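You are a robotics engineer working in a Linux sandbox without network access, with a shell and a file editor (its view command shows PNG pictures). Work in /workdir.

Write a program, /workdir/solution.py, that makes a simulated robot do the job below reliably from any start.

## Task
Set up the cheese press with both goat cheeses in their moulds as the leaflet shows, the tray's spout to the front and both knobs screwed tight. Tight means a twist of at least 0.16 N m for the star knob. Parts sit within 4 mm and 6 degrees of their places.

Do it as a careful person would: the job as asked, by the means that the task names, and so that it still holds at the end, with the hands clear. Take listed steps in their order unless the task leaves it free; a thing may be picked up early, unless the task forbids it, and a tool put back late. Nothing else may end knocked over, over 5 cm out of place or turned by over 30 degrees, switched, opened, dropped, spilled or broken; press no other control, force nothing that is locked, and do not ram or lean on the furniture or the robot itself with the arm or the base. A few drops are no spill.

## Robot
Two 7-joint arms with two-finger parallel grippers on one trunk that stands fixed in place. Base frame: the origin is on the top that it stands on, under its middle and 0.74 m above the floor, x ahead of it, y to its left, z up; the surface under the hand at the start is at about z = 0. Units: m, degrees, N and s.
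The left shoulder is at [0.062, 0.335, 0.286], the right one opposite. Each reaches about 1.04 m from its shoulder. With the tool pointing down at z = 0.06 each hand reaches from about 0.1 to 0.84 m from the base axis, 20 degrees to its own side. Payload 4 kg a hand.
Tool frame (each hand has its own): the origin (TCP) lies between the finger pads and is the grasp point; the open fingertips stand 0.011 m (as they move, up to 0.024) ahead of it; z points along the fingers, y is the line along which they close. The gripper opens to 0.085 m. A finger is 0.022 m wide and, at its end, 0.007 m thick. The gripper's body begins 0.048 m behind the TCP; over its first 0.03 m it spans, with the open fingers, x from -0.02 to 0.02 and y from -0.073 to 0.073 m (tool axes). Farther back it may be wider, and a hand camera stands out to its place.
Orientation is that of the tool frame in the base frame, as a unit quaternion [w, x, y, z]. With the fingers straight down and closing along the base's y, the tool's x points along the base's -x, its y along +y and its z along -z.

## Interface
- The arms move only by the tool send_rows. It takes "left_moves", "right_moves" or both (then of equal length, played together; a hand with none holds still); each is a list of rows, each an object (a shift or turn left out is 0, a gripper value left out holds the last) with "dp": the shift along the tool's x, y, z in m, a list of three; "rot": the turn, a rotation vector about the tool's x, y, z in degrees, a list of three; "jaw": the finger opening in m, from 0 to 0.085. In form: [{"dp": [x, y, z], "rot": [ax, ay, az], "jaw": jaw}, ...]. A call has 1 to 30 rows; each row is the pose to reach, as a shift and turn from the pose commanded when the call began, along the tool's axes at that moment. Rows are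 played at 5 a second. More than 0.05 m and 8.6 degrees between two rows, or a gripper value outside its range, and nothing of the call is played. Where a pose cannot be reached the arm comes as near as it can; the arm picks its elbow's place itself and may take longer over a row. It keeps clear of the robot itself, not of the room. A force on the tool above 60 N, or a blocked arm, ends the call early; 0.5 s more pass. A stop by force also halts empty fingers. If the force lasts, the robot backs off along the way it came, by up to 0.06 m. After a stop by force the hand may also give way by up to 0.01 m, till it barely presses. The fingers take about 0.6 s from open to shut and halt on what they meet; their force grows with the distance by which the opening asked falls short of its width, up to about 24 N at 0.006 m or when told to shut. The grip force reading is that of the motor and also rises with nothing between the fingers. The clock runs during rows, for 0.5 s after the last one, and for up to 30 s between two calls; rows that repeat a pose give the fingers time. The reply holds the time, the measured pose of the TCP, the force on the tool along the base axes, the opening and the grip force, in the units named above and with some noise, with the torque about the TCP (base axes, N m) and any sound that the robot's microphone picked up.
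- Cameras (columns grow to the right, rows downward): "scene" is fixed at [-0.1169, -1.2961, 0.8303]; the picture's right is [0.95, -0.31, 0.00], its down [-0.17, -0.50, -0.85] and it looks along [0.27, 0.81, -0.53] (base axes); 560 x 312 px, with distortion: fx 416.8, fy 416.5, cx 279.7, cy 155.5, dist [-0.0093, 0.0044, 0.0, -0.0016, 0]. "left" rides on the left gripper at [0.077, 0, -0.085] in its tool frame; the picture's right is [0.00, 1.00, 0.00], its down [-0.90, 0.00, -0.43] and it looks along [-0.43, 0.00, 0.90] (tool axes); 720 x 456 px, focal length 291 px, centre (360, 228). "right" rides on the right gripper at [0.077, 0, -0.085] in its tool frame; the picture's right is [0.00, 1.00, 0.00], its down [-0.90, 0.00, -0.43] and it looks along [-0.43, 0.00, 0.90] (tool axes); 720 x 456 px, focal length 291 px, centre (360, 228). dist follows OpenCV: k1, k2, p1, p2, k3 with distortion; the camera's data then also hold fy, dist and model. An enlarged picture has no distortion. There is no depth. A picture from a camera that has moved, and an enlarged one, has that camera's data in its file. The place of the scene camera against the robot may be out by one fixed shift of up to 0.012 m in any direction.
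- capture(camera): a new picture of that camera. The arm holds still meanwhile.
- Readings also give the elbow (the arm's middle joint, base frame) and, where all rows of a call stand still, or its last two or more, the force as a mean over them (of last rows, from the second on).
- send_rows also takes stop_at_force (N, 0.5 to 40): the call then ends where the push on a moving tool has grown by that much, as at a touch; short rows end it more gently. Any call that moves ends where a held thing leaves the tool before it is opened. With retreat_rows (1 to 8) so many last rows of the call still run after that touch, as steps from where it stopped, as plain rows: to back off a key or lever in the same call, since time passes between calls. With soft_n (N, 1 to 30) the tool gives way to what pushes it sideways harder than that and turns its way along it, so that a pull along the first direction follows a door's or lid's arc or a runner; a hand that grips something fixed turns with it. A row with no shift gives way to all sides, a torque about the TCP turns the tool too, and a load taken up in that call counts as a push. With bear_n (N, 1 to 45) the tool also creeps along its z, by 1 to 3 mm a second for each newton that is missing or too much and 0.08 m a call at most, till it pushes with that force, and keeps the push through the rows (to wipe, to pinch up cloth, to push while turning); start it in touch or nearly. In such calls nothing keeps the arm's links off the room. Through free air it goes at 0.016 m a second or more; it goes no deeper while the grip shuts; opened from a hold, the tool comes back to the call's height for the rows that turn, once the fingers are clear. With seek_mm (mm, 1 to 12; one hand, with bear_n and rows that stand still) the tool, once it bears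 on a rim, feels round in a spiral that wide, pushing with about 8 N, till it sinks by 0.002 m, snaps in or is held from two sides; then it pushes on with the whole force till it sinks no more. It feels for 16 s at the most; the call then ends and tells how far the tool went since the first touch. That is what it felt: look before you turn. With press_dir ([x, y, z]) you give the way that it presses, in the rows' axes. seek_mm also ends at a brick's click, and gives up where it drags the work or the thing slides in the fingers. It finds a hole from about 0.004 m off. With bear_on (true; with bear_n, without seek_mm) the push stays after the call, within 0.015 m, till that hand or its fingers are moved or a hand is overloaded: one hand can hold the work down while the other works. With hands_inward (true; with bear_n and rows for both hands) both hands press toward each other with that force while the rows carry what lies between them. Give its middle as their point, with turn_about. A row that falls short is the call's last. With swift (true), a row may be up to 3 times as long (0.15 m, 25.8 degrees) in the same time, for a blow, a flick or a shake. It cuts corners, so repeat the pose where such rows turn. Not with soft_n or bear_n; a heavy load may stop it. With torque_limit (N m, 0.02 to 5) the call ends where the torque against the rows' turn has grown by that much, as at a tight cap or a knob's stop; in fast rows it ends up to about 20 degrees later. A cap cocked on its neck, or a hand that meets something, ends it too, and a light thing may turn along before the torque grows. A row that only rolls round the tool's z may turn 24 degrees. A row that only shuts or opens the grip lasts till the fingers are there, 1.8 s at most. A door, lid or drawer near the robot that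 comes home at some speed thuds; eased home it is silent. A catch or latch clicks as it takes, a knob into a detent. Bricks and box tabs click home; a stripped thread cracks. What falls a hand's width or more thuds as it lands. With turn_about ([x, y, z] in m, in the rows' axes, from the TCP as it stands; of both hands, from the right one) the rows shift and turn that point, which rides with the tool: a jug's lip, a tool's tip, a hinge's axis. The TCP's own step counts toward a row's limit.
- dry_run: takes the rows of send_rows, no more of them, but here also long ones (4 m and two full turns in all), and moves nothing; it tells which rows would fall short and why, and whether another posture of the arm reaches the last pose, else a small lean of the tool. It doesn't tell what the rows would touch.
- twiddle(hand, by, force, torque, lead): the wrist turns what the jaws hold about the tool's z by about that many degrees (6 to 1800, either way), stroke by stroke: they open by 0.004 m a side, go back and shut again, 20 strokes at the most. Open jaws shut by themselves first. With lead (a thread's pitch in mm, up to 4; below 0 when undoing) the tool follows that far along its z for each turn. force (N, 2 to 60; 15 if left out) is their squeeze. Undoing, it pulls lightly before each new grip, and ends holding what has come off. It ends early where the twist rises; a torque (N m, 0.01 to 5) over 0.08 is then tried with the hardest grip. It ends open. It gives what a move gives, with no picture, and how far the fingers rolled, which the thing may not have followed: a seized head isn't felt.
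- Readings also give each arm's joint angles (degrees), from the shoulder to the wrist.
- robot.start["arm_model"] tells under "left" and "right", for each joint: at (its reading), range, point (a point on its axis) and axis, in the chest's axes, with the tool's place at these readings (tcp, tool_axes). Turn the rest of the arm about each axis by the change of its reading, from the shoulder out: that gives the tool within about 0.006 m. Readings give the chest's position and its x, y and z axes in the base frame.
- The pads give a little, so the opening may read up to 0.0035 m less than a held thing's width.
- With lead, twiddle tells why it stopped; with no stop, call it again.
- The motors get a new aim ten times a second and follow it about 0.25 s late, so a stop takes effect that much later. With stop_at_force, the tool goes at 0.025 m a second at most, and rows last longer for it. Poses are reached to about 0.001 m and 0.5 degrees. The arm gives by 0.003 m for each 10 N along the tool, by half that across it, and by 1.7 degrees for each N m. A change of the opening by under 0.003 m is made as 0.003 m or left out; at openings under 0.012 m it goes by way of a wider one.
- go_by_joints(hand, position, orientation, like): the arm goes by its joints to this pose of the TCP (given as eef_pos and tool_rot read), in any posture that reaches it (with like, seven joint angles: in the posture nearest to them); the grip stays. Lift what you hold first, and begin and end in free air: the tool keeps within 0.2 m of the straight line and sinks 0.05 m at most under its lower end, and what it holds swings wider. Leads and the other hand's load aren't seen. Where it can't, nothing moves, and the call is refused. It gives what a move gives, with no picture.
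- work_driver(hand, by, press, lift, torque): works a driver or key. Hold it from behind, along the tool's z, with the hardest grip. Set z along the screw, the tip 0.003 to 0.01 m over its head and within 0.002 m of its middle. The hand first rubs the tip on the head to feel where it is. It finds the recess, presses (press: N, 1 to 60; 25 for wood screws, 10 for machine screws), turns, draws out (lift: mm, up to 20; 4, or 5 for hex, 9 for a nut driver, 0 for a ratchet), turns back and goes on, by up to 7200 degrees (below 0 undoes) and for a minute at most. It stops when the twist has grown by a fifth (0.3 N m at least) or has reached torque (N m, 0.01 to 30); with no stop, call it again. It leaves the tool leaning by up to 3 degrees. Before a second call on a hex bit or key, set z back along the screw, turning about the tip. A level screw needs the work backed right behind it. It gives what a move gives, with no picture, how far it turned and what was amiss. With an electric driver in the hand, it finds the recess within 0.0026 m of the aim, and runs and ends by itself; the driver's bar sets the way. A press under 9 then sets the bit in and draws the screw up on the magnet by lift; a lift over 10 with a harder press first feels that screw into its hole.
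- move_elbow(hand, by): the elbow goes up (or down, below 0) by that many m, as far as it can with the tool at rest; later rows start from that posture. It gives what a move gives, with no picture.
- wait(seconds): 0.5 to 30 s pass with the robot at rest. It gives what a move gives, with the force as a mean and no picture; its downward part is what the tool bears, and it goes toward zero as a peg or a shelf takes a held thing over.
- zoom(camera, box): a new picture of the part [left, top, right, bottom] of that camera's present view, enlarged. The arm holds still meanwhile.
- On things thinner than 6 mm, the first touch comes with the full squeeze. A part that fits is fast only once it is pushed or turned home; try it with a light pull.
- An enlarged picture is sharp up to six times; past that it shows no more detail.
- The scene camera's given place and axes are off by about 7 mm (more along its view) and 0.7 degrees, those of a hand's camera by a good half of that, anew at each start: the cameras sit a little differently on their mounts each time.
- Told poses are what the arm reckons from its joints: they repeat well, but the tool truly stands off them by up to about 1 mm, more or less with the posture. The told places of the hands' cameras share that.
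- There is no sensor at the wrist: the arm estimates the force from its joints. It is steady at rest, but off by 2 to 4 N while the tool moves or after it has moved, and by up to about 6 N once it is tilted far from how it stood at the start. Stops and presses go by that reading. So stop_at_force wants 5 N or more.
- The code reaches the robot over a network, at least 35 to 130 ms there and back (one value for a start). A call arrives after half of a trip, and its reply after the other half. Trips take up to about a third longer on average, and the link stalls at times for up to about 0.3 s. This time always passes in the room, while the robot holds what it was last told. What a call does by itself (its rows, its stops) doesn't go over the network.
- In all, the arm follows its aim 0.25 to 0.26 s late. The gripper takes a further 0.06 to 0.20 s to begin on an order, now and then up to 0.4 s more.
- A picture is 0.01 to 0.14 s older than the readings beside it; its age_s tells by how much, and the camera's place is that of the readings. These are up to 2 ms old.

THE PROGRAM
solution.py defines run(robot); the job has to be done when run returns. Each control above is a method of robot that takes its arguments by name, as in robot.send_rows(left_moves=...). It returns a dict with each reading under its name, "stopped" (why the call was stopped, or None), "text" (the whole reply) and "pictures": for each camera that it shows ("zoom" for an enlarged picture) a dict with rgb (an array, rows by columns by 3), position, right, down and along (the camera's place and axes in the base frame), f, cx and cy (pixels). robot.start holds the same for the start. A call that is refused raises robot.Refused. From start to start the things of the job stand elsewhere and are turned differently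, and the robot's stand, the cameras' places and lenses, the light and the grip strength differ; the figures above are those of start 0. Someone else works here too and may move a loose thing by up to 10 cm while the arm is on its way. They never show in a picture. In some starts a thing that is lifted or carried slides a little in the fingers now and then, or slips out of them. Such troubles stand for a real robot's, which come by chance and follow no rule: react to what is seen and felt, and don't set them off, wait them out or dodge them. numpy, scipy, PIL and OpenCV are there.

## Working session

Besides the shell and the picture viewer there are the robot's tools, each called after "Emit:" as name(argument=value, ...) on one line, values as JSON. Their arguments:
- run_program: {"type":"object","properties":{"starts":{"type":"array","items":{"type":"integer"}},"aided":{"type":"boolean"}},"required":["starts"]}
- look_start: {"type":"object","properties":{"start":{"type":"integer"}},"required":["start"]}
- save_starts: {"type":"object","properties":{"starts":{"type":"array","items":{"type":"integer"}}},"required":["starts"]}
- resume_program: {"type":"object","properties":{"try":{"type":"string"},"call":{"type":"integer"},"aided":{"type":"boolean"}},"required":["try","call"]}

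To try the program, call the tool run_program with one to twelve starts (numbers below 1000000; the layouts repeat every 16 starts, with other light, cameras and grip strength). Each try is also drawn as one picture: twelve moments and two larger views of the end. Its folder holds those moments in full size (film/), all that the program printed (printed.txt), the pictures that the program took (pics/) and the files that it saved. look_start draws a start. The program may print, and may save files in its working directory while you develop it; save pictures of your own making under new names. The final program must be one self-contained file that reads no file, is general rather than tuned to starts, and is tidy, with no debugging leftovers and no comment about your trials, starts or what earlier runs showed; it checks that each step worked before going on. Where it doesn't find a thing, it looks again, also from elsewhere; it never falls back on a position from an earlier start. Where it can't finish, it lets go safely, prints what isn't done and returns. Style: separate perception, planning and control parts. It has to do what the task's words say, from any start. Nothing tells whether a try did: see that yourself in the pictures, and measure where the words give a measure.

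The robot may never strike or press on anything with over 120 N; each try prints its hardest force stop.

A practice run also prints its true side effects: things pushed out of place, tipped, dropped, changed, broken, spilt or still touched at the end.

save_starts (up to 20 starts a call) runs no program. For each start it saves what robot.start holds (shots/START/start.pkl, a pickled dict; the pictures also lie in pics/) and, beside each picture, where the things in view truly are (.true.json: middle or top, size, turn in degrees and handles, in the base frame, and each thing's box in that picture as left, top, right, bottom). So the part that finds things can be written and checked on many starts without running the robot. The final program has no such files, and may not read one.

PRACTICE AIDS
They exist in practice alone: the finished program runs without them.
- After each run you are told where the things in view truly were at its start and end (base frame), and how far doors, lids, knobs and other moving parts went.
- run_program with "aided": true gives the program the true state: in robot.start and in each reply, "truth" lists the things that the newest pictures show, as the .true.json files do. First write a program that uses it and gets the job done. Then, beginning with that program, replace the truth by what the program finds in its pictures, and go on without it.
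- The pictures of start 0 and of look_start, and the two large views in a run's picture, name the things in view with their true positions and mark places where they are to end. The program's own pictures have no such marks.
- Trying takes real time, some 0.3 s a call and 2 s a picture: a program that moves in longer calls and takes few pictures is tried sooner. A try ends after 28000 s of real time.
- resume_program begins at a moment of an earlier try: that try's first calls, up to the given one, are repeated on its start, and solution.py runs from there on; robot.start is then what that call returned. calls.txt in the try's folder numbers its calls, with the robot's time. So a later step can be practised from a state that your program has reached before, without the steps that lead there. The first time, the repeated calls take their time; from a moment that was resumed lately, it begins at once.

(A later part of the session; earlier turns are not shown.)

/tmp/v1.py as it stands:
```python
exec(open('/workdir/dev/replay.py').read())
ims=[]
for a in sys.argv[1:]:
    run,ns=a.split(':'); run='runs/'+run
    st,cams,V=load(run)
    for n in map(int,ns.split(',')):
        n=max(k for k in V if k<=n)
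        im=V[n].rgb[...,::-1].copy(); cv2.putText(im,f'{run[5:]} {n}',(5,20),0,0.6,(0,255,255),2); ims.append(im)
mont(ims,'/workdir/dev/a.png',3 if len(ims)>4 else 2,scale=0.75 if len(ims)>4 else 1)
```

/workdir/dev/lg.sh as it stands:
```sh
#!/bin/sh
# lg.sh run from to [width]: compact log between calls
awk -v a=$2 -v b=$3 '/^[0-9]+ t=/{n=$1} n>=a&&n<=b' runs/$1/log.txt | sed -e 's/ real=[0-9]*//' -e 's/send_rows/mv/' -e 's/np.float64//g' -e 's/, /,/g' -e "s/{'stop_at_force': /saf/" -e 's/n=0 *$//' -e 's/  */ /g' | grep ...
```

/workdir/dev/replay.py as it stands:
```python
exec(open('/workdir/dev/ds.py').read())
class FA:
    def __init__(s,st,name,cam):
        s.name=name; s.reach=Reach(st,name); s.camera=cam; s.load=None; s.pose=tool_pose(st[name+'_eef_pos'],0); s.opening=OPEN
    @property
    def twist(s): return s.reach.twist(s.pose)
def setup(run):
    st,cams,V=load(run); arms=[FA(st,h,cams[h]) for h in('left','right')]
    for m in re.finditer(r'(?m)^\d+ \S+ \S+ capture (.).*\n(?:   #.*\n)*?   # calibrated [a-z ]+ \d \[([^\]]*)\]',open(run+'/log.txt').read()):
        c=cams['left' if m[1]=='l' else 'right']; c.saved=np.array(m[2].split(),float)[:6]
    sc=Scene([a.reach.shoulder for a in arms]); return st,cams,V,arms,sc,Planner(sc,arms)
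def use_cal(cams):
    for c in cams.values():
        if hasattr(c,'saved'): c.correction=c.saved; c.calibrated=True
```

Emit:
run_program(starts=[34,35,36,37,41,44,46,47,48,55,54,58])

```text
start 34: the program ran to its end; ended at 433 s after 235 calls; force stops 0; side effects: none; picture: runs/026_start34/film.png
truly, at the start (base frame, m): press base middle [0.296, -0.069, 0.076], turned -164.0 degrees; whey tray middle [0.423, 0.158, 0.009], turned -76.0 degrees; drain plate middle [0.21, 0.15, 0.014], turned 155.0 degrees; cheese mould middle [0.287, 0.321, 0.028], turned -85.0 degrees; fresh goat cheese middle [0.213, -0.513, 0.027], turned -95.0 degrees; wooden follower middle [0.482, -0.014, 0.022], turned -66.0 degrees; cheese mould middle [0.443, 0.321, 0.028], turned -57.0 degrees; fresh goat cheese middle [0.285, -0.498, 0.027], turned -95.0 degrees; wooden follower middle [0.496, -0.141, 0.022], turned -171.0 degrees; press beam middle [0.175, -0.286, 0.009], turned 69.0 degrees; star knob middle [0.406, -0.296, 0.009], turned -109.0 degrees; star knob middle [0.277, -0.242, 0.009], turned -120.0 degrees; leaflet middle [0.653, 0.132, 0.133], turned -94.0 degrees
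truly, at the end (base frame, m): press base middle [0.296, -0.069, 0.076], turned -164.0 degrees; whey tray middle [0.291, -0.053, 0.04], turned -164.0 degrees; drain plate middle [0.295, -0.069, 0.049], turned -165.0 degrees; cheese mould middle [0.328, -0.06, 0.069], turned -131.0 degrees; fresh goat cheese middle [0.213, -0.513, 0.027], turned -95.0 degrees; wooden follower middle [0.482, -0.014, 0.022], turned -66.0 degrees; cheese mould middle [0.36, -0.002, 0.067], turned 49.0 degrees; fresh goat cheese middle [0.285, -0.498, 0.027], turned -95.0 degrees; wooden follower middle [0.496, -0.141, 0.022], turned -171.0 degrees; press beam middle [0.175, -0.286, 0.009], turned 69.0 degrees; star knob middle [0.406, -0.296, 0.009], turned -109.0 degrees; star knob middle [0.277, -0.242, 0.009], turned -120.0 degrees; small cheese board middle [0.258, -0.517, 0.005], turned -95.0 degrees
Not done (no mould was found within reach): mould not fitted, cheese not fitted, cheese not fitted, follower not fitted, follower not fitted, beam not fitted, knob not fitted, knob not fitted, knobs not tight.
setbacks: ['105:t tool; commanded pose is now measured one', '159:no mould was found within reach', '184:no mould was found within reach', '211:no mould was found within reach', '235:no mould was found within reach']

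start 35: the program ran to its end; ended at 870 s after 408 calls; force stops 0; side effects: none; picture: runs/026_start35/film.png
truly, at the start (base frame, m): press base middle [0.409, -0.125, 0.076], turned -93.0 degrees; whey tray middle [0.448, 0.111, 0.009], turned -83.0 degrees; drain plate middle [0.189, -0.046, 0.014], turned -22.0 degrees; cheese mould middle [0.312, 0.103, 0.028], turned -124.0 degrees; fresh goat cheese middle [0.274, -0.543, 0.027], turned -98.0 degrees; wooden follower middle [0.537, -0.122, 0.022], turned 63.0 degrees; cheese mould middle [0.319, 0.212, 0.028], turned -97.0 degrees; fresh goat cheese middle [0.363, -0.555, 0.027], turned -98.0 degrees; wooden follower middle [0.602, -0.361, 0.022], turned 134.0 degrees; press beam middle [0.224, -0.257, 0.009], turned 110.0 degrees; star knob middle [0.453, -0.297, 0.009], turned -59.0 degrees; star knob middle [0.465, -0.43, 0.009], turned -125.0 degrees; leaflet middle [0.684, 0.16, 0.133], turned -81.0 degrees
truly, at the end (base frame, m): press base middle [0.409, -0.125, 0.076], turned -93.0 degrees; whey tray middle [0.393, -0.124, 0.04], turned -93.0 degrees; drain plate middle [0.41, -0.125, 0.049], turned -94.0 degrees; cheese mould middle [0.413, -0.089, 0.069], turned -142.0 degrees; wooden follower middle [0.413, -0.088, 0.097], turned 89.0 degrees; cheese mould middle [0.408, -0.159, 0.069], turned -146.0 degrees; wooden follower middle [0.409, -0.158, 0.097], turned 175.0 degrees; press beam middle [0.409, -0.125, 0.128], turned 87.0 degrees; star knob middle [0.405, -0.21, 0.147], turned -28.0 degrees; star knob middle [0.413, -0.04, 0.147], turned -13.0 degrees; leaflet middle [0.684, 0.16, 0.133], turned -81.0 degrees; small cheese board middle [0.318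, -0.549, 0.005], turned -98.0 degrees
The press is set up and both knobs are tight.
setbacks: ['43:tray is no longer there', '189:t tool; commanded pose is now measured one']

start 36: the program ran to its end; ended at 818 s after 402 calls; force stops 0; side effects: none; picture: runs/026_start36/film.png
truly, at the start (base frame, m): press base middle [0.502, -0.291, 0.076], turned 177.0 degrees; whey tray middle [0.444, 0.082, 0.009], turned -78.0 degrees; drain plate middle [0.193, 0.093, 0.014], turned -106.0 degrees; cheese mould middle [0.231, 0.261, 0.028], turned -150.0 degrees; fresh goat cheese middle [0.291, -0.489, 0.027], turned -149.0 degrees; wooden follower middle [0.442, -0.575, 0.022], turned 0.0 degrees; cheese mould middle [0.441, 0.255, 0.028], turned 75.0 degrees; fresh goat cheese middle [0.395, -0.485, 0.027], turned -90.0 degrees; wooden follower middle [0.414, -0.051, 0.022], turned 95.0 degrees; press beam middle [0.245, -0.108, 0.009], turned 103.0 degrees; star knob middle [0.413, -0.176, 0.009], turned -92.0 degrees; star knob middle [0.155, -0.321, 0.009], turned 62.0 degrees; leaflet middle [0.632, 0.174, 0.133], turned -90.0 degrees; small cheese board middle [0.35, -0.485, 0.005], turned -90.0 degrees
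truly, at the end (base frame, m): press base middle [0.502, -0.291, 0.076], turned 177.0 degrees; whey tray middle [0.502, -0.274, 0.04], turned 177.0 degrees; drain plate middle [0.503, -0.29, 0.049], turned -3.0 degrees; cheese mould middle [0.468, -0.288, 0.069], turned 161.0 degrees; wooden follower middle [0.538, -0.292, 0.097], turned 28.0 degrees; cheese mould middle [0.538, -0.292, 0.069], turned 28.0 degrees; wooden follower middle [0.469, -0.287, 0.097], turned 63.0 degrees; press beam middle [0.502, -0.291, 0.128], turned -3.0 degrees; star knob middle [0.586, -0.295, 0.147], turned -153.0 degrees; star knob middle [0.417, -0.287, 0.147], turned -41.0 degrees; small cheese board middle [0.35, -0.485, 0.005], turned -90.0 degrees
The press is set up and both knobs are tight.
setbacks: ['50:t tool; commanded pose is now measured one']

start 37: the program ran to its end; ended at 832 s after 401 calls; force stops 0; side effects: none; picture: runs/026_start37/film.png
truly, at the start (base frame, m): press base middle [0.391, -0.144, 0.076], turned 94.0 degrees; whey tray middle [0.488, 0.105, 0.009], turned -77.0 degrees; drain plate middle [0.249, 0.102, 0.014], turned 124.0 degrees; cheese mould middle [0.26, 0.242, 0.028], turned -86.0 degrees; fresh goat cheese middle [0.366, -0.619, 0.027], turned -36.0 degrees; wooden follower middle [0.603, -0.426, 0.022], turned 20.0 degrees; cheese mould middle [0.467, 0.252, 0.028], turned -68.0 degrees; fresh goat cheese middle [0.444, -0.558, 0.027], turned -58.0 degrees; wooden follower middle [0.411, -0.319, 0.022], turned 165.0 degrees; press beam middle [0.162, -0.151, 0.009], turned 107.0 degrees; star knob middle [0.258, -0.272, 0.009], turned -145.0 degrees; star knob middle [0.422, -0.45, 0.009], turned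 -29.0 degrees; leaflet middle [0.684, 0.118, 0.133], turned -92.0 degrees
truly, at the end (base frame, m): press base middle [0.391, -0.144, 0.076], turned 93.0 degrees; whey tray middle [0.408, -0.143, 0.04], turned 94.0 degrees; drain plate middle [0.392, -0.143, 0.049], turned -86.0 degrees; cheese mould middle [0.39, -0.108, 0.069], turned -97.0 degrees; wooden follower middle [0.39, -0.107, 0.097], turned 84.0 degrees; cheese mould middle [0.395, -0.178, 0.069], turned -124.0 degrees; wooden follower middle [0.395, -0.178, 0.097], turned -164.0 degrees; press beam middle [0.39, -0.144, 0.128], turned 93.0 degrees; star knob middle [0.396, -0.229, 0.147], turned -161.0 degrees; star knob middle [0.386, -0.059, 0.147], turned 82.0 degrees
The press is set up and both knobs are tight.
setbacks: ['77:t tool; commanded pose is now measured one']

start 41: the program ran to its end; ended at 886 s after 416 calls; force stops 0; side effects: none; picture: runs/026_start41/film.png
truly, at the start (base frame, m): press base middle [0.386, -0.122, 0.076], turned -89.0 degrees; whey tray middle [0.482, 0.102, 0.009], turned 99.0 degrees; drain plate middle [0.192, -0.001, 0.014], turned 148.0 degrees; cheese mould middle [0.329, 0.183, 0.028], turned -60.0 degrees; fresh goat cheese middle [0.292, -0.544, 0.027], turned -97.0 degrees; wooden follower middle [0.528, -0.261, 0.022], turned -72.0 degrees; cheese mould middle [0.484, 0.251, 0.028], turned -119.0 degrees; fresh goat cheese middle [0.381, -0.555, 0.027], turned -97.0 degrees; wooden follower middle [0.18, -0.268, 0.022], turned -177.0 degrees; press beam middle [0.262, -0.219, 0.009], turned 91.0 degrees; star knob middle [0.391, -0.312, 0.009], turned -121.0 degrees; star knob middle [0.416, -0.396, 0.009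], turned -162.0 degrees; leaflet middle [0.668, 0.14, 0.133], turned -90.0 degrees
truly, at the end (base frame, m): press base middle [0.387, -0.122, 0.076], turned -89.0 degrees; whey tray middle [0.37, -0.122, 0.04], turned -90.0 degrees; drain plate middle [0.387, -0.123, 0.049], turned -90.0 degrees; cheese mould middle [0.387, -0.157, 0.069], turned -107.0 degrees; wooden follower middle [0.387, -0.087, 0.097], turned -27.0 degrees; cheese mould middle [0.387, -0.087, 0.069], turned -83.0 degrees; wooden follower middle [0.387, -0.157, 0.097], turned 138.0 degrees; press beam middle [0.386, -0.121, 0.128], turned 90.0 degrees; star knob middle [0.386, -0.037, 0.147], turned -10.0 degrees; star knob middle [0.387, -0.207, 0.147], turned -56.0 degrees; leaflet middle [0.668, 0.14, 0.133], turned -90.0 degrees; small cheese board middle [0.336, -0.549, 0.005], turned -97.0 degrees
The press is set up and both knobs are tight.
setbacks: ['127:t tool; commanded pose is now measured one']

start 44: the program ran to its end; ended at 847 s after 403 calls; force stops 0; side effects: none; picture: runs/026_start44/film.png
truly, at the start (base frame, m): press base middle [0.385, -0.168, 0.076], turned -117.0 degrees; whey tray middle [0.391, 0.068, 0.009], turned -87.0 degrees; drain plate middle [0.206, 0.154, 0.014], turned -67.0 degrees; cheese mould middle [0.337, 0.241, 0.028], turned 17.0 degrees; fresh goat cheese middle [0.443, -0.553, 0.027], turned -90.0 degrees; wooden follower middle [0.583, -0.095, 0.022], turned -23.0 degrees; cheese mould middle [0.434, 0.204, 0.028], turned -124.0 degrees; fresh goat cheese middle [0.533, -0.553, 0.027], turned -90.0 degrees; wooden follower middle [0.665, -0.367, 0.022], turned -79.0 degrees; press beam middle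 [0.164, -0.245, 0.009], turned -96.0 degrees; star knob middle [0.362, -0.34, 0.009], turned -49.0 degrees; star knob middle [0.458, -0.431, 0.009], turned -105.0 degrees; leaflet middle [0.69, 0.186, 0.133], turned -97.0 degrees; small cheese board middle [0.488, -0.553, 0.005], turned -90.0 degrees
truly, at the end (base frame, m): press base middle [0.385, -0.168, 0.076], turned -117.0 degrees; whey tray middle [0.37, -0.161, 0.04], turned -117.0 degrees; drain plate middle [0.385, -0.17, 0.049], turned -117.0 degrees; cheese mould middle [0.37, -0.201, 0.069], turned -54.0 degrees; wooden follower middle [0.402, -0.137, 0.097], turned -4.0 degrees; cheese mould middle [0.402, -0.138, 0.069], turned 164.0 degrees; wooden follower middle [0.371, -0.202, 0.097], turned -62.0 degrees; press beam middle [0.385, -0.168, 0.128], turned -117.0 degrees; star knob middle [0.423, -0.092, 0.147], turned -25.0 degrees; star knob middle [0.346, -0.244, 0.147], turned -23.0 degrees
The press is set up and both knobs are tight.
setbacks: ['242:beam is no longer there']

start 46: the program ran to its end; ended at 942 s after 460 calls; force stops 0; side effects: none; picture: runs/026_start46/film.png
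truly, at the start (base frame, m): press base middle [0.373, -0.236, 0.076], turned -88.0 degrees; whey tray middle [0.416, 0.025, 0.009], turned -102.0 degrees; drain plate middle [0.229, 0.014, 0.014], turned -34.0 degrees; cheese mould middle [0.307, 0.268, 0.028], turned -115.0 degrees; fresh goat cheese middle [0.326, -0.654, 0.027], turned -61.0 degrees; wooden follower middle [0.531, -0.276, 0.022], turned -65.0 degrees; cheese mould middle [0.41, 0.214, 0.028], turned -27.0 degrees; fresh goat cheese middle [0.413, -0.596, 0.027], turned 85.0 degrees; wooden follower middle [0.243, -0.37, 0.022], turned -19.0 degrees; press beam middle [0.106, -0.206, 0.009], turned -5.0 degrees; star knob middle [0.259, -0.286, 0.009], turned 47.0 degrees; star knob middle [0.349, -0.482, 0.009], turned -62.0 degrees; leaflet middle [0.628, 0.155, 0.133], turned -94.0 degrees; small cheese board middle [0.365, -0.632, 0.005], turned -61.0 degrees
truly, at the end (base frame, m): press base middle [0.373, -0.236, 0.076], turned -88.0 degrees; whey tray middle [0.356, -0.236, 0.04], turned -88.0 degrees; drain plate middle [0.373, -0.234, 0.049], turned 92.0 degrees; cheese mould middle [0.374, -0.268, 0.069], turned 113.0 degrees; wooden follower middle [0.372, -0.198, 0.097], turned -34.0 degrees; cheese mould middle [0.372, -0.199, 0.069], turned -146.0 degrees; wooden follower middle [0.375, -0.269, 0.097], turned 44.0 degrees; press beam middle [0.373, -0.236, 0.128], turned -88.0 degrees; star knob middle [0.376, -0.321, 0.147], turned -24.0 degrees; star knob middle [0.369, -0.151, 0.147], turned 65.0 degrees
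The press is set up and both knobs are tight.
setbacks: ['40:tray is no longer there']

start 47: the program ran to its end; ended at 901 s after 435 calls; force stops 0; side effects: none; picture: runs/026_start47/film.png
truly, at the start (base frame, m): press base middle [0.38, -0.135, 0.076], turned -87.0 degrees; whey tray middle [0.434, 0.105, 0.009], turned -82.0 degrees; drain plate middle [0.159, 0.068, 0.014], turned 78.0 degrees; cheese mould middle [0.239, 0.243, 0.028], turned -112.0 degrees; fresh goat cheese middle [0.399, -0.592, 0.027], turned 84.0 degrees; wooden follower middle [0.526, -0.222, 0.022], turned 107.0 degrees; cheese mould middle [0.449, 0.281, 0.028], turned -64.0 degrees; fresh goat cheese middle [0.497, -0.597, 0.027], turned 29.0 degrees; wooden follower middle [0.259, -0.409, 0.022], turned 116.0 degrees; press beam middle [0.185, -0.169, 0.009], turned -30.0 degrees; star knob middle [0.466, -0.328, 0.009], turned -105.0 degrees; star knob middle [0.411, -0.436, 0.009], turned -12.0 degrees; leaflet middle [0.665, 0.22, 0.133], turned -93.0 degrees
truly, at the end (base frame, m): press base middle [0.38, -0.135, 0.076], turned -87.0 degrees; whey tray middle [0.364, -0.136, 0.04], turned -87.0 degrees; drain plate middle [0.38, -0.135, 0.049], turned 93.0 degrees; cheese mould middle [0.379, -0.099, 0.069], turned -126.0 degrees; wooden follower middle [0.379, -0.1, 0.097], turned -174.0 degrees; cheese mould middle [0.382, -0.17, 0.069], turned 138.0 degrees; wooden follower middle [0.382, -0.17, 0.097], turned 178.0 degrees; press beam middle [0.38, -0.134, 0.128], turned -86.0 degrees; star knob middle [0.384, -0.22, 0.147], turned -8.0 degrees; star knob middle [0.375, -0.05, 0.147], turned 87.0 degrees
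The press is set up and both knobs are tight.
setbacks: ['45:tray is no longer there', '107:t tool; commanded pose is now measured one', '227:t tool; commanded pose is now measured one']

start 48: the program ran to its end; ended at 932 s after 464 calls; force stops 0; side effects: none; picture: runs/026_start48/film.png
truly, at the start (base frame, m): press base middle [0.321, -0.188, 0.076], turned 87.0 degrees; whey tray middle [0.406, 0.038, 0.009], turned -100.0 degrees; drain plate middle [0.494, -0.209, 0.014], turned -12.0 degrees; cheese mould middle [0.209, 0.083, 0.028], turned 110.0 degrees; fresh goat cheese middle [0.186, -0.569, 0.027], turned -97.0 degrees; wooden follower middle [0.383, -0.409, 0.022], turned 27.0 degrees; cheese mould middle [0.289, 0.177, 0.028], turned -61.0 degrees; fresh goat cheese middle [0.299, -0.602, 0.027], turned -97.0 degrees; wooden follower middle [0.506, -0.45, 0.022], turned 32.0 degrees; press beam middle [0.126, -0.19, 0.009], turned -144.0 degrees; star knob middle [0.286, -0.401, 0.009], turned 161.0 degrees; star knob middle [0.202, -0.454, 0.009], turned -115.0 degrees; leaflet middle [0.612, 0.147, 0.133], turned -87.0 degrees
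truly, at the end (base frame, m): press base middle [0.321, -0.188, 0.076], turned 87.0 degrees; whey tray middle [0.337, -0.19, 0.04], turned 88.0 degrees; drain plate middle [0.32, -0.189, 0.049], turned 88.0 degrees; cheese mould middle [0.322, -0.153, 0.069], turned 78.0 degrees; wooden follower middle [0.323, -0.153, 0.097], turned 85.0 degrees; cheese mould middle [0.32, -0.223, 0.069], turned 177.0 degrees; wooden follower middle [0.32, -0.223, 0.097], turned 104.0 degrees; press beam middle [0.321, -0.188, 0.128], turned 87.0 degrees; star knob middle [0.325, -0.104, 0.147], turned -91.0 degrees; star knob middle [0.316, -0.273, 0.147], turned 15.0 degrees
The press is set up and both knobs are tight.
setbacks: ['84:t tool; commanded pose is now measured one', '281:t tool; commanded pose is now measured one']

start 55: the program ran to its end; ended at 857 s after 410 calls; force stops 0; side effects: none; picture: runs/026_start55/film.png
truly, at the start (base frame, m): press base middle [0.235, -0.158, 0.076], turned -110.0 degrees; whey tray middle [0.405, 0.05, 0.009], turned -89.0 degrees; drain plate middle [0.174, 0.077, 0.014], turned 96.0 degrees; cheese mould middle [0.28, 0.209, 0.028], turned 109.0 degrees; fresh goat cheese middle [0.369, -0.566, 0.027], turned -111.0 degrees; wooden follower middle [0.501, -0.321, 0.022], turned -159.0 degrees; cheese mould middle [0.294, 0.096, 0.028], turned -9.0 degrees; fresh goat cheese middle [0.453, -0.598, 0.027], turned -111.0 degrees; wooden follower middle [0.448, -0.412, 0.022], turned -166.0 degrees; press beam middle [0.415, -0.223, 0.009], turned 87.0 degrees; star knob middle [0.306, -0.363, 0.009], turned -29.0 degrees; star knob middle [0.22, -0.405, 0.009], turned -103.0 degrees; leaflet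 middle [0.6, 0.183, 0.133], turned -93.0 degrees
truly, at the end (base frame, m): press base middle [0.235, -0.158, 0.076], turned -110.0 degrees; whey tray middle [0.22, -0.153, 0.04], turned -110.0 degrees; drain plate middle [0.236, -0.16, 0.049], turned 70.0 degrees; cheese mould middle [0.224, -0.192, 0.069], turned 60.0 degrees; wooden follower middle [0.225, -0.193, 0.097], turned -134.0 degrees; cheese mould middle [0.249, -0.127, 0.069], turned -29.0 degrees; wooden follower middle [0.249, -0.128, 0.097], turned -126.0 degrees; press beam middle [0.235, -0.159, 0.128], turned 70.0 degrees; star knob middle [0.265, -0.078, 0.147], turned 44.0 degrees; star knob middle [0.205, -0.238, 0.147], turned -4.0 degrees; leaflet middle [0.6, 0.183, 0.133], turned -93.0 degrees
The press is set up and both knobs are tight.
setbacks: []

start 54: the program ran to its end; ended at 814 s after 405 calls; force stops 0; side effects: none; picture: runs/026_start54/film.png
truly, at the start (base frame, m): press base middle [0.392, 0.122, 0.076], turned -133.0 degrees; whey tray middle [0.567, 0.244, 0.009], turned -139.0 degrees; drain plate middle [0.475, 0.417, 0.014], turned -39.0 degrees; cheese mould middle [0.624, 0.472, 0.028], turned -130.0 degrees; fresh goat cheese middle [0.066, -0.098, 0.027], turned -142.0 degrees; wooden follower middle [0.268, -0.196, 0.022], turned -139.0 degrees; cheese mould middle [0.692, 0.378, 0.028], turned 179.0 degrees; fresh goat cheese middle [0.121, -0.169, 0.027], turned -142.0 degrees; wooden follower middle [0.527, 0.08, 0.022], turned 46.0 degrees; press beam middle [0.322, 0.287, 0.009], turned -161.0 degrees; star knob middle [0.204, 0.042, 0.009], turned -137.0 degrees; star knob middle [0.212, -0.104, 0.009], turned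 -164.0 degrees; small cheese board middle [0.094, -0.134, 0.005], turned -142.0 degrees
truly, at the end (base frame, m): press base middle [0.392, 0.122, 0.076], turned -133.0 degrees; whey tray middle [0.381, 0.133, 0.04], turned -134.0 degrees; drain plate middle [0.394, 0.122, 0.049], turned -134.0 degrees; cheese mould middle [0.419, 0.147, 0.069], turned -129.0 degrees; wooden follower middle [0.369, 0.097, 0.097], turned -153.0 degrees; cheese mould middle [0.37, 0.097, 0.069], turned 72.0 degrees; wooden follower middle [0.419, 0.148, 0.097], turned 62.0 degrees; press beam middle [0.393, 0.122, 0.128], turned -133.0 degrees; star knob middle [0.451, 0.184, 0.147], turned -69.0 degrees; star knob middle [0.334, 0.06, 0.147], turned -176.0 degrees; leaflet middle [0.814, 0.123, 0.133], turned -143.0 degrees
The press is set up and both knobs are tight.
setbacks: ['59:tray is no longer there']

start 58: the program ran to its end; ended at 871 s after 418 calls; force stops 0; side effects: none; picture: runs/026_start58/film.png
truly, at the start (base frame, m): press base middle [0.571, -0.203, 0.076], turned 179.0 degrees; whey tray middle [0.494, -0.008, 0.009], turned 76.0 degrees; drain plate middle [0.225, 0.171, 0.014], turned 119.0 degrees; cheese mould middle [0.343, 0.201, 0.028], turned -80.0 degrees; fresh goat cheese middle [0.308, -0.546, 0.027], turned 29.0 degrees; wooden follower middle [0.31, -0.369, 0.022], turned -164.0 degrees; cheese mould middle [0.457, 0.247, 0.028], turned -36.0 degrees; fresh goat cheese middle [0.38, -0.593, 0.027], turned -112.0 degrees; wooden follower middle [0.569, -0.374, 0.022], turned -159.0 degrees; press beam middle [0.251, -0.042, 0.009], turned -26.0 degrees; star knob middle [0.272, -0.241, 0.009], turned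 42.0 degrees; star knob middle [0.406, -0.375, 0.009], turned -104.0 degrees; leaflet middle [0.697, 0.161, 0.133], turned -86.0 degrees
truly, at the end (base frame, m): press base middle [0.571, -0.203, 0.076], turned 179.0 degrees; whey tray middle [0.572, -0.186, 0.04], turned 178.0 degrees; drain plate middle [0.572, -0.204, 0.049], turned 178.0 degrees; cheese mould middle [0.607, -0.204, 0.069], turned -131.0 degrees; wooden follower middle [0.537, -0.202, 0.097], turned -134.0 degrees; cheese mould middle [0.538, -0.202, 0.069], turned -129.0 degrees; wooden follower middle [0.607, -0.204, 0.097], turned -145.0 degrees; press beam middle [0.571, -0.203, 0.128], turned -2.0 degrees; star knob middle [0.656, -0.205, 0.147], turned 17.0 degrees; star knob middle [0.486, -0.201, 0.147], turned -89.0 degrees; leaflet middle [0.697, 0.161, 0.133], turned -86.0 degrees
The press is set up and both knobs are tight.
setbacks: ['48:t tool; commanded pose is now measured one', '191:t tool; commanded pose is now measured one']
```

```bash
cd /workdir; dev/lg.sh runs/026_start34 92 125 230; ls runs/026_start34/film | head -20
```

```text
00_0s.png
01_26s.png
02_45s.png
03_73s.png
04_98s.png
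05_116s.png
06_148s.png
07_178s.png
08_229s.png
09_290s.png
10_348s.png
11_433s.pngawk: fatal: cannot open file `runs/runs/026_start34/log.txt' for reading: No such file or directory
```

View /workdir/runs/026_start34/film.png

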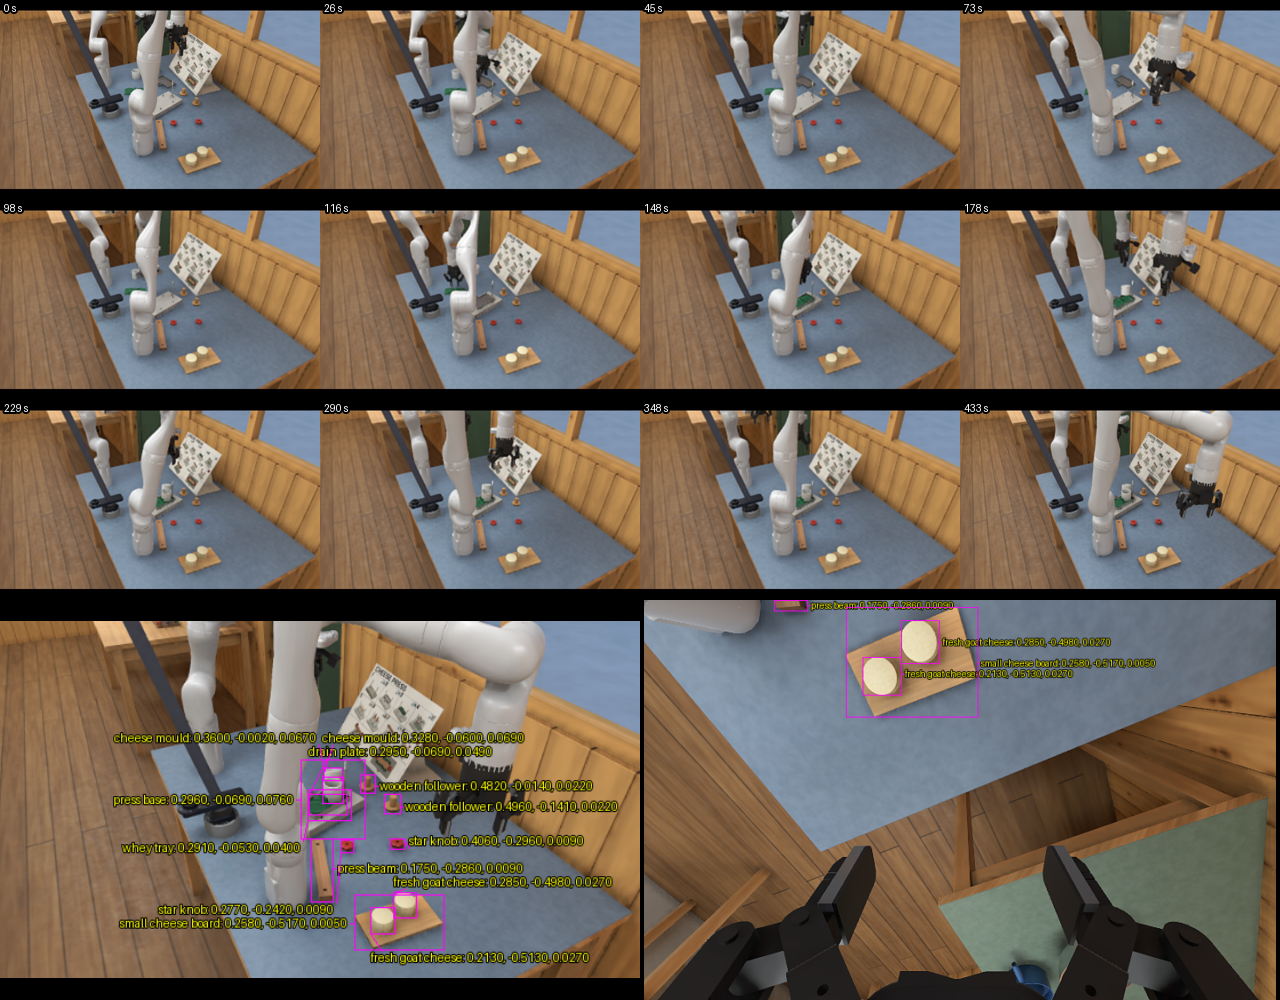

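```bash
cd /workdir && dev/lg.sh 026_start34 96 112 260; grep -n "capture" runs/026_start34/log.txt | sed -n 22,40p | cut -c1-90
```

```text
96 t=164.0 mv l n=2 p=[441.4,320.6,87.3] F=[0.8,-0.1,2.3] T=0.02 w=0.0804 g=0.1 j=[-5,29,-8,116,7,35,-8]
97 t=166.8 mv l n=11 saf8} p=[440.5,320.8,55.2] F=[-0.8,1.7,1.9] T=0.1 w=0.0804 g=0.2 j=[-4,33,-7,118,8,29,-8]
98 t=167.8 mv l n=2 p=[442.3,321.1,55.2] F=[1.6,1.4,-0.2] T=0.15 w=0.0804 g=0.0 j=[-4,33,-6,117,7,30,-9]
99 t=168.8 mv l n=2 p=[440.4,320.7,55.5] F=[1.2,-0.7,-0.5] T=0.08 w=0.0804 g=0.0 j=[-3,33,-6,118,8,29,-9]
100 t=169.7 mv l n=2 p=[441.6,320.2,55.3] F=[1.6,-0.8,1.6] T=-0.01 w=0.0804 g=0.0 j=[-4,33,-7,118,7,29,-8]
101 t=171.6 mv l n=2 p=[441.6,320.1,55.1] F=[1.6,-0.7,1.6] T=-0.01 w=0.0568 g=24.8 j=[-4,33,-7,118,7,29,-8]
102 t=174.0 mv l n=9 saf12} p=[441.4,320.2,80.5] F=[1.7,0.6,-1.0] T=-0.01 w=0.0568 g=24.4 j=[-4,30,-8,117,7,34,-8]
103 t=174.0 capture l 
 # held mould [0.69,0.69,0.69] 0.93 1.0 [-0.26 0.16 -0.26] [ 0.13 -1.4 -0. ]
105 t=178.4 mv l n=24 p=[361.5,49.2,233.5] F=[2.7,1.9,2.0] T=0.08 w=0.048 g=0.0 j=[28,19,-21,99,8,62,-41] heard: thud stopped in row 18 (left hand): the held thing left the tool; the commanded pose is now the measured one
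 # SETBACK the left arm was stopped: stopped in row 18 (left hand): the held thing left the tool; the commanded pose is now the measured one
106 t=179.6 mv l n=2 p=[361.6,49.3,233.3] F=[2.3,1.3,2.4] T=0.07 w=0.062 g=0.1 j=[28,19,-21,99,8,62,-41]
107 t=179.6 capture l 
 # press 0.63 0.81 0.13 [293.6 -68.3 -0.1] -164.47
 # scene [('leaf',656,132,-94,0.64),('pres',294,-68,-164,0.76),('foll',480,-14,0,0.74),('foll',491,-141,0,0.7),('chee',288,-505,0,0.73),('knob',406,-297,12,0.87),('chee',216,-520,0,0.65),('beam',175,-286,69,0.73),('knob',276,-243,0,0.85),('moul',286,322,0,0.66
109 t=188.2 mv l n=25 p=[148.1,573.2,421.4] F=[2.2,0.8,-0.4] T=0.12 w=0.062 g=0.0 j=[-23,-11,37,94,7,95,-10]
111 t=195.8 mv r n=30 p=[287.4,321.1,188.1] F=[-0.3,2.1,-0.9] T=-0.06 w=0.0804 g=0.1 j=[65,66,-41,22,37,96,-4]
112 t=195.8 capture r 
 # press 0.72 0.03 0.95 [294.8 -67.6 -0.3] -164.69
 # scene [('leaf',656,132,-94,0.64),('pres',294,-68,-164,0.76),('foll',480,-14,0,0.74),('foll',491,-141,0,0.7),('chee',288,-505,0,0.73),('knob',406,-297,12,0.87),('chee',216,-520,0,0.65),('beam',175,-286,69,0.73),('knob',276,-243,0,0.85),('moul',288,321,0,0.76
124:86 t=143.0 real=573 capture r n=0 
133:93 t=159.3 real=649 capture l n=0 
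137:95 t=162.9 real=667 capture l n=0 
146:103 t=174.0 real=726 capture l n=0 
152:107 t=179.6 real=762 capture l n=0 
159:112 t=195.8 real=834 capture r n=0 
163:114 t=200.4 real=863 capture r n=0 
170:120 t=209.1 real=908 capture r n=0 
174:123 t=214.7 real=944 capture r n=0 
180:126 t=218.1 real=968 capture r n=0 
191:133 t=225.8 real=1015 capture r n=0 
198:138 t=233.6 real=1051 capture r n=0 
203:141 t=239.9 real=1079 capture l n=0 
208:144 t=245.3 real=1103 capture r n=0 
213:147 t=251.1 real=1129 capture r n=0 
218:150 t=256.8 real=1157 capture l n=0 
223:153 t=263.1 real=1185 capture r n=0 
228:156 t=270.0 real=1213 capture r n=0 
233:159 t=277.8 real=1244 capture l n=0 
```

```bash
cd /workdir && python3 /tmp/v1.py 026_start34:107,133,138,144; grep -h "left the tool" runs/02[0-6]_*/log.txt | grep -v SETBACK | wc -l; for r in runs/02[0-6]_*; do awk -v r=$r '/# held/{k=$3} /left the tool/ && !/SETBACK/{match($0,/p=\[[^]]*\]/); p=substr($0,RSTART,RLENGTH); match($0,/in row [0-9]+/); print r,k,$1,p,substr($0,RSTART,RLENGTH)}' $r/log.txt; done 2>/dev/null | sed 's#runs/##; s/  */ /g'
```

```text
20
020_start12 drain 81 p=[205.6, 153.5, 206.1] in row 7
020_start12 mould 126 p=[336.8, 241.0, 157.7] in row 4
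020_start15 drain 78 p=[245.1, -10.4, 213.4] in row 12
020_start15 drain 92 p=[208.9, 24.4, 61.7] in row 3
020_start8 mould 139 p=[235.8, -245.3, 76.3] in row 3
020_start8 cheese 180 p=[234.1, -245.5, 215.9] in row 6
024_start28 follower 212 p=[473.1, -122.3, 229.7] in row 12
025_start39 48 p=[421.8, 76.7, 42.5] in row 3
025_start39 knob 424 p=[400.6, -235.7, 213.1] in row 14
026_start34 mould 105 p=[361.5, 49.2, 233.5] in row 18
026_start35 cheese 189 p=[363.0, -553.3, 219.6] in row 7
026_start36 tray 50 p=[465.6, 60.2, 157.8] in row 6
026_start37 drain 77 p=[248.7, 102.2, 151.8] in row 5
026_start41 mould 127 p=[463.2, 180.4, 233.5] in row 11
026_start47 mould 107 p=[416.8, 55.6, 234.2] in row 16
026_start47 cheese 227 p=[525.7, -221.6, 76.3] in row 9
026_start48 drain 84 p=[494.0, -208.5, 178.4] in row 6
026_start48 beam 281 p=[125.9, -191.0, 122.9] in row 4
026_start58 48 p=[484.2, 20.6, 40.7] in row 8
026_start58 cheese 191 p=[379.6, -594.0, 212.8] in row 6
```

View /workdir/dev/a.png

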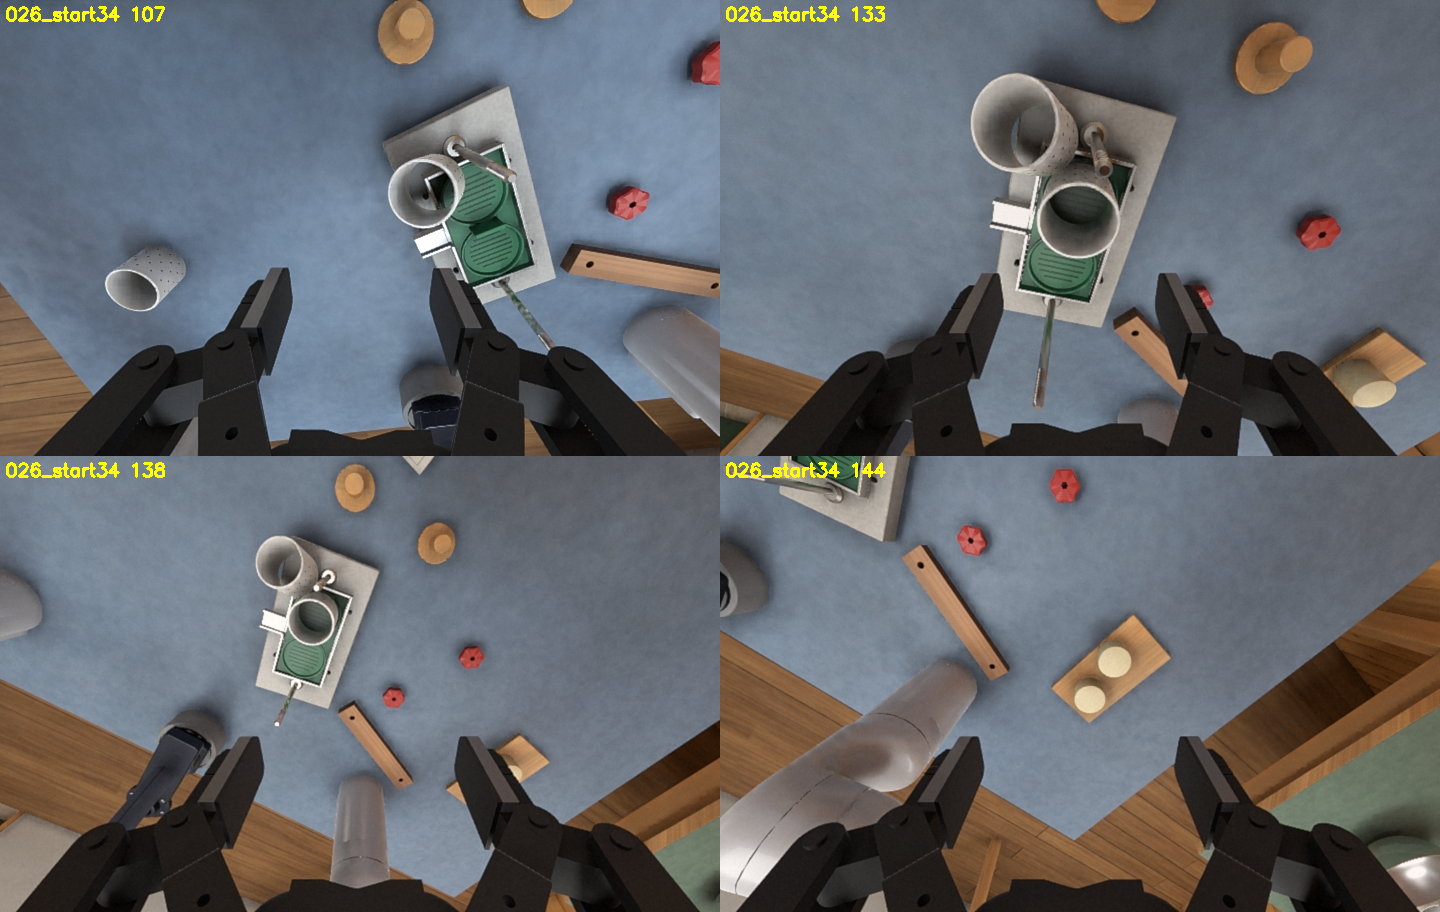

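```bash
cd /workdir && ls dev; cat build.sh; cat dev/rec.py; cat dev/ed.py
```

```text
a.png
b.png
c1.py
c2.py
c3.py
core0.py
ds.py
ed.py
lay.py
lg.sh
lint.py
m.pkl
m0.001.pkl
m1.py
m2.py
m3.pkl
m3.py
m4.py
meas.py
mini.py
mont.py
ortho.py
rec.py
replay.py
rows.pkl
stress.py
survey_job.py
t1.py
t2.py
t3.py
t4.py
#!/bin/sh
# build.sh [extra files]: concatenates the sources into solution.py
cd /workdir
if [ "$1" = final ]; then cat src/*.py | grep -v '_dbg(' > solution.py; else cat src/*.py "$@" dev/rec.py > solution.py; fi
python3 -m py_compile solution.py && wc -l solution.py


# ---- development recorder ----
import pickle as _pickle, time as _time
class _Rec:
    def __init__(s, robot):
        s.robot = robot; s.start = robot.start; s.Refused = robot.Refused; s.n = 0; s.last = dict(robot.start); s.log = open('log.txt', 'w'); s.t0 = _time.time()
        _pickle.dump({k: v for k, v in robot.start.items()}, open('start.pkl', 'wb'))
    def __getattr__(s, name):
        def f(**kw):
            r = getattr(s.robot, name)(**kw); s.n += 1
            s.last.update(r)
            h = kw.get('hand') or kw.get('camera') or ('left' if 'left_moves' in kw else 'right')
            rows = kw.get(h + '_moves', [])
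            extra = [l[:260] for l in r['text'].split('\n') if not l.startswith(('left_', 'right_', 'right joints', 'left joints', 'chest', 'clock', 'taken', 'truth'))]
            opts = {k: v for k, v in kw.items() if not k.endswith('_moves') and k not in ('hand', 'camera', 'box')}
            line = f"{s.n} t={s.last['clock']} real={_time.time()-s.t0:.0f} {name} {h[0]} n={len(rows)} {opts or ''}"
            if h + '_eef_pos' in r:
                line += f" p={[round(1000*x,1) for x in r[h+'_eef_pos']]} F={r[h+'_ft_force']} T={r[h+'_ft_torque'][2]} w={r[h+'_gripper_width']} g={r[h+'_grasp_force']} j={[round(x) for x in r[h+'_joint angles']]}"
            print(line, *extra, file=s.log, flush=True)
            if r.get('pictures'):
                st = {k: v for k, v in s.last.items() if k not in ('pictures', 'text', 'arm_model')}
                st['pic'] = {k: v for k, v in list(r['pictures'].values())[0].items() if k != 'rgb'}; st['call'] = (name, kw); st['n'] = s.n
                _pickle.dump(st, open(f'pics/{s.n:04d}.pkl', 'wb'))
            return r
        return f
_run = run
def run(robot):
    global _REC
    _REC = _Rec(robot)
    try: _run(_REC)
    except _Enough: print('aborted')
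    print('setbacks:', _SB)
class _Enough(BaseException): pass
_SB = []
def _dbg(*a):
    np.set_printoptions(precision=2, suppress=True, linewidth=300, legacy='1.25')
    print('   #', *a, file=_REC.log, flush=True)
    if a[0] == 'SETBACK':
        _SB.append(f'{_REC.n}:' + str(a[1]).replace('the ', '')[-42:])
        if len(_SB) > 9: raise _Enough
def sub(f, a, b):
    f='/workdir/src/'+f; s=open(f).read(); assert s.count(a)==1, (f,s.count(a),a); open(f,'w').write(s.replace(a,b))
```

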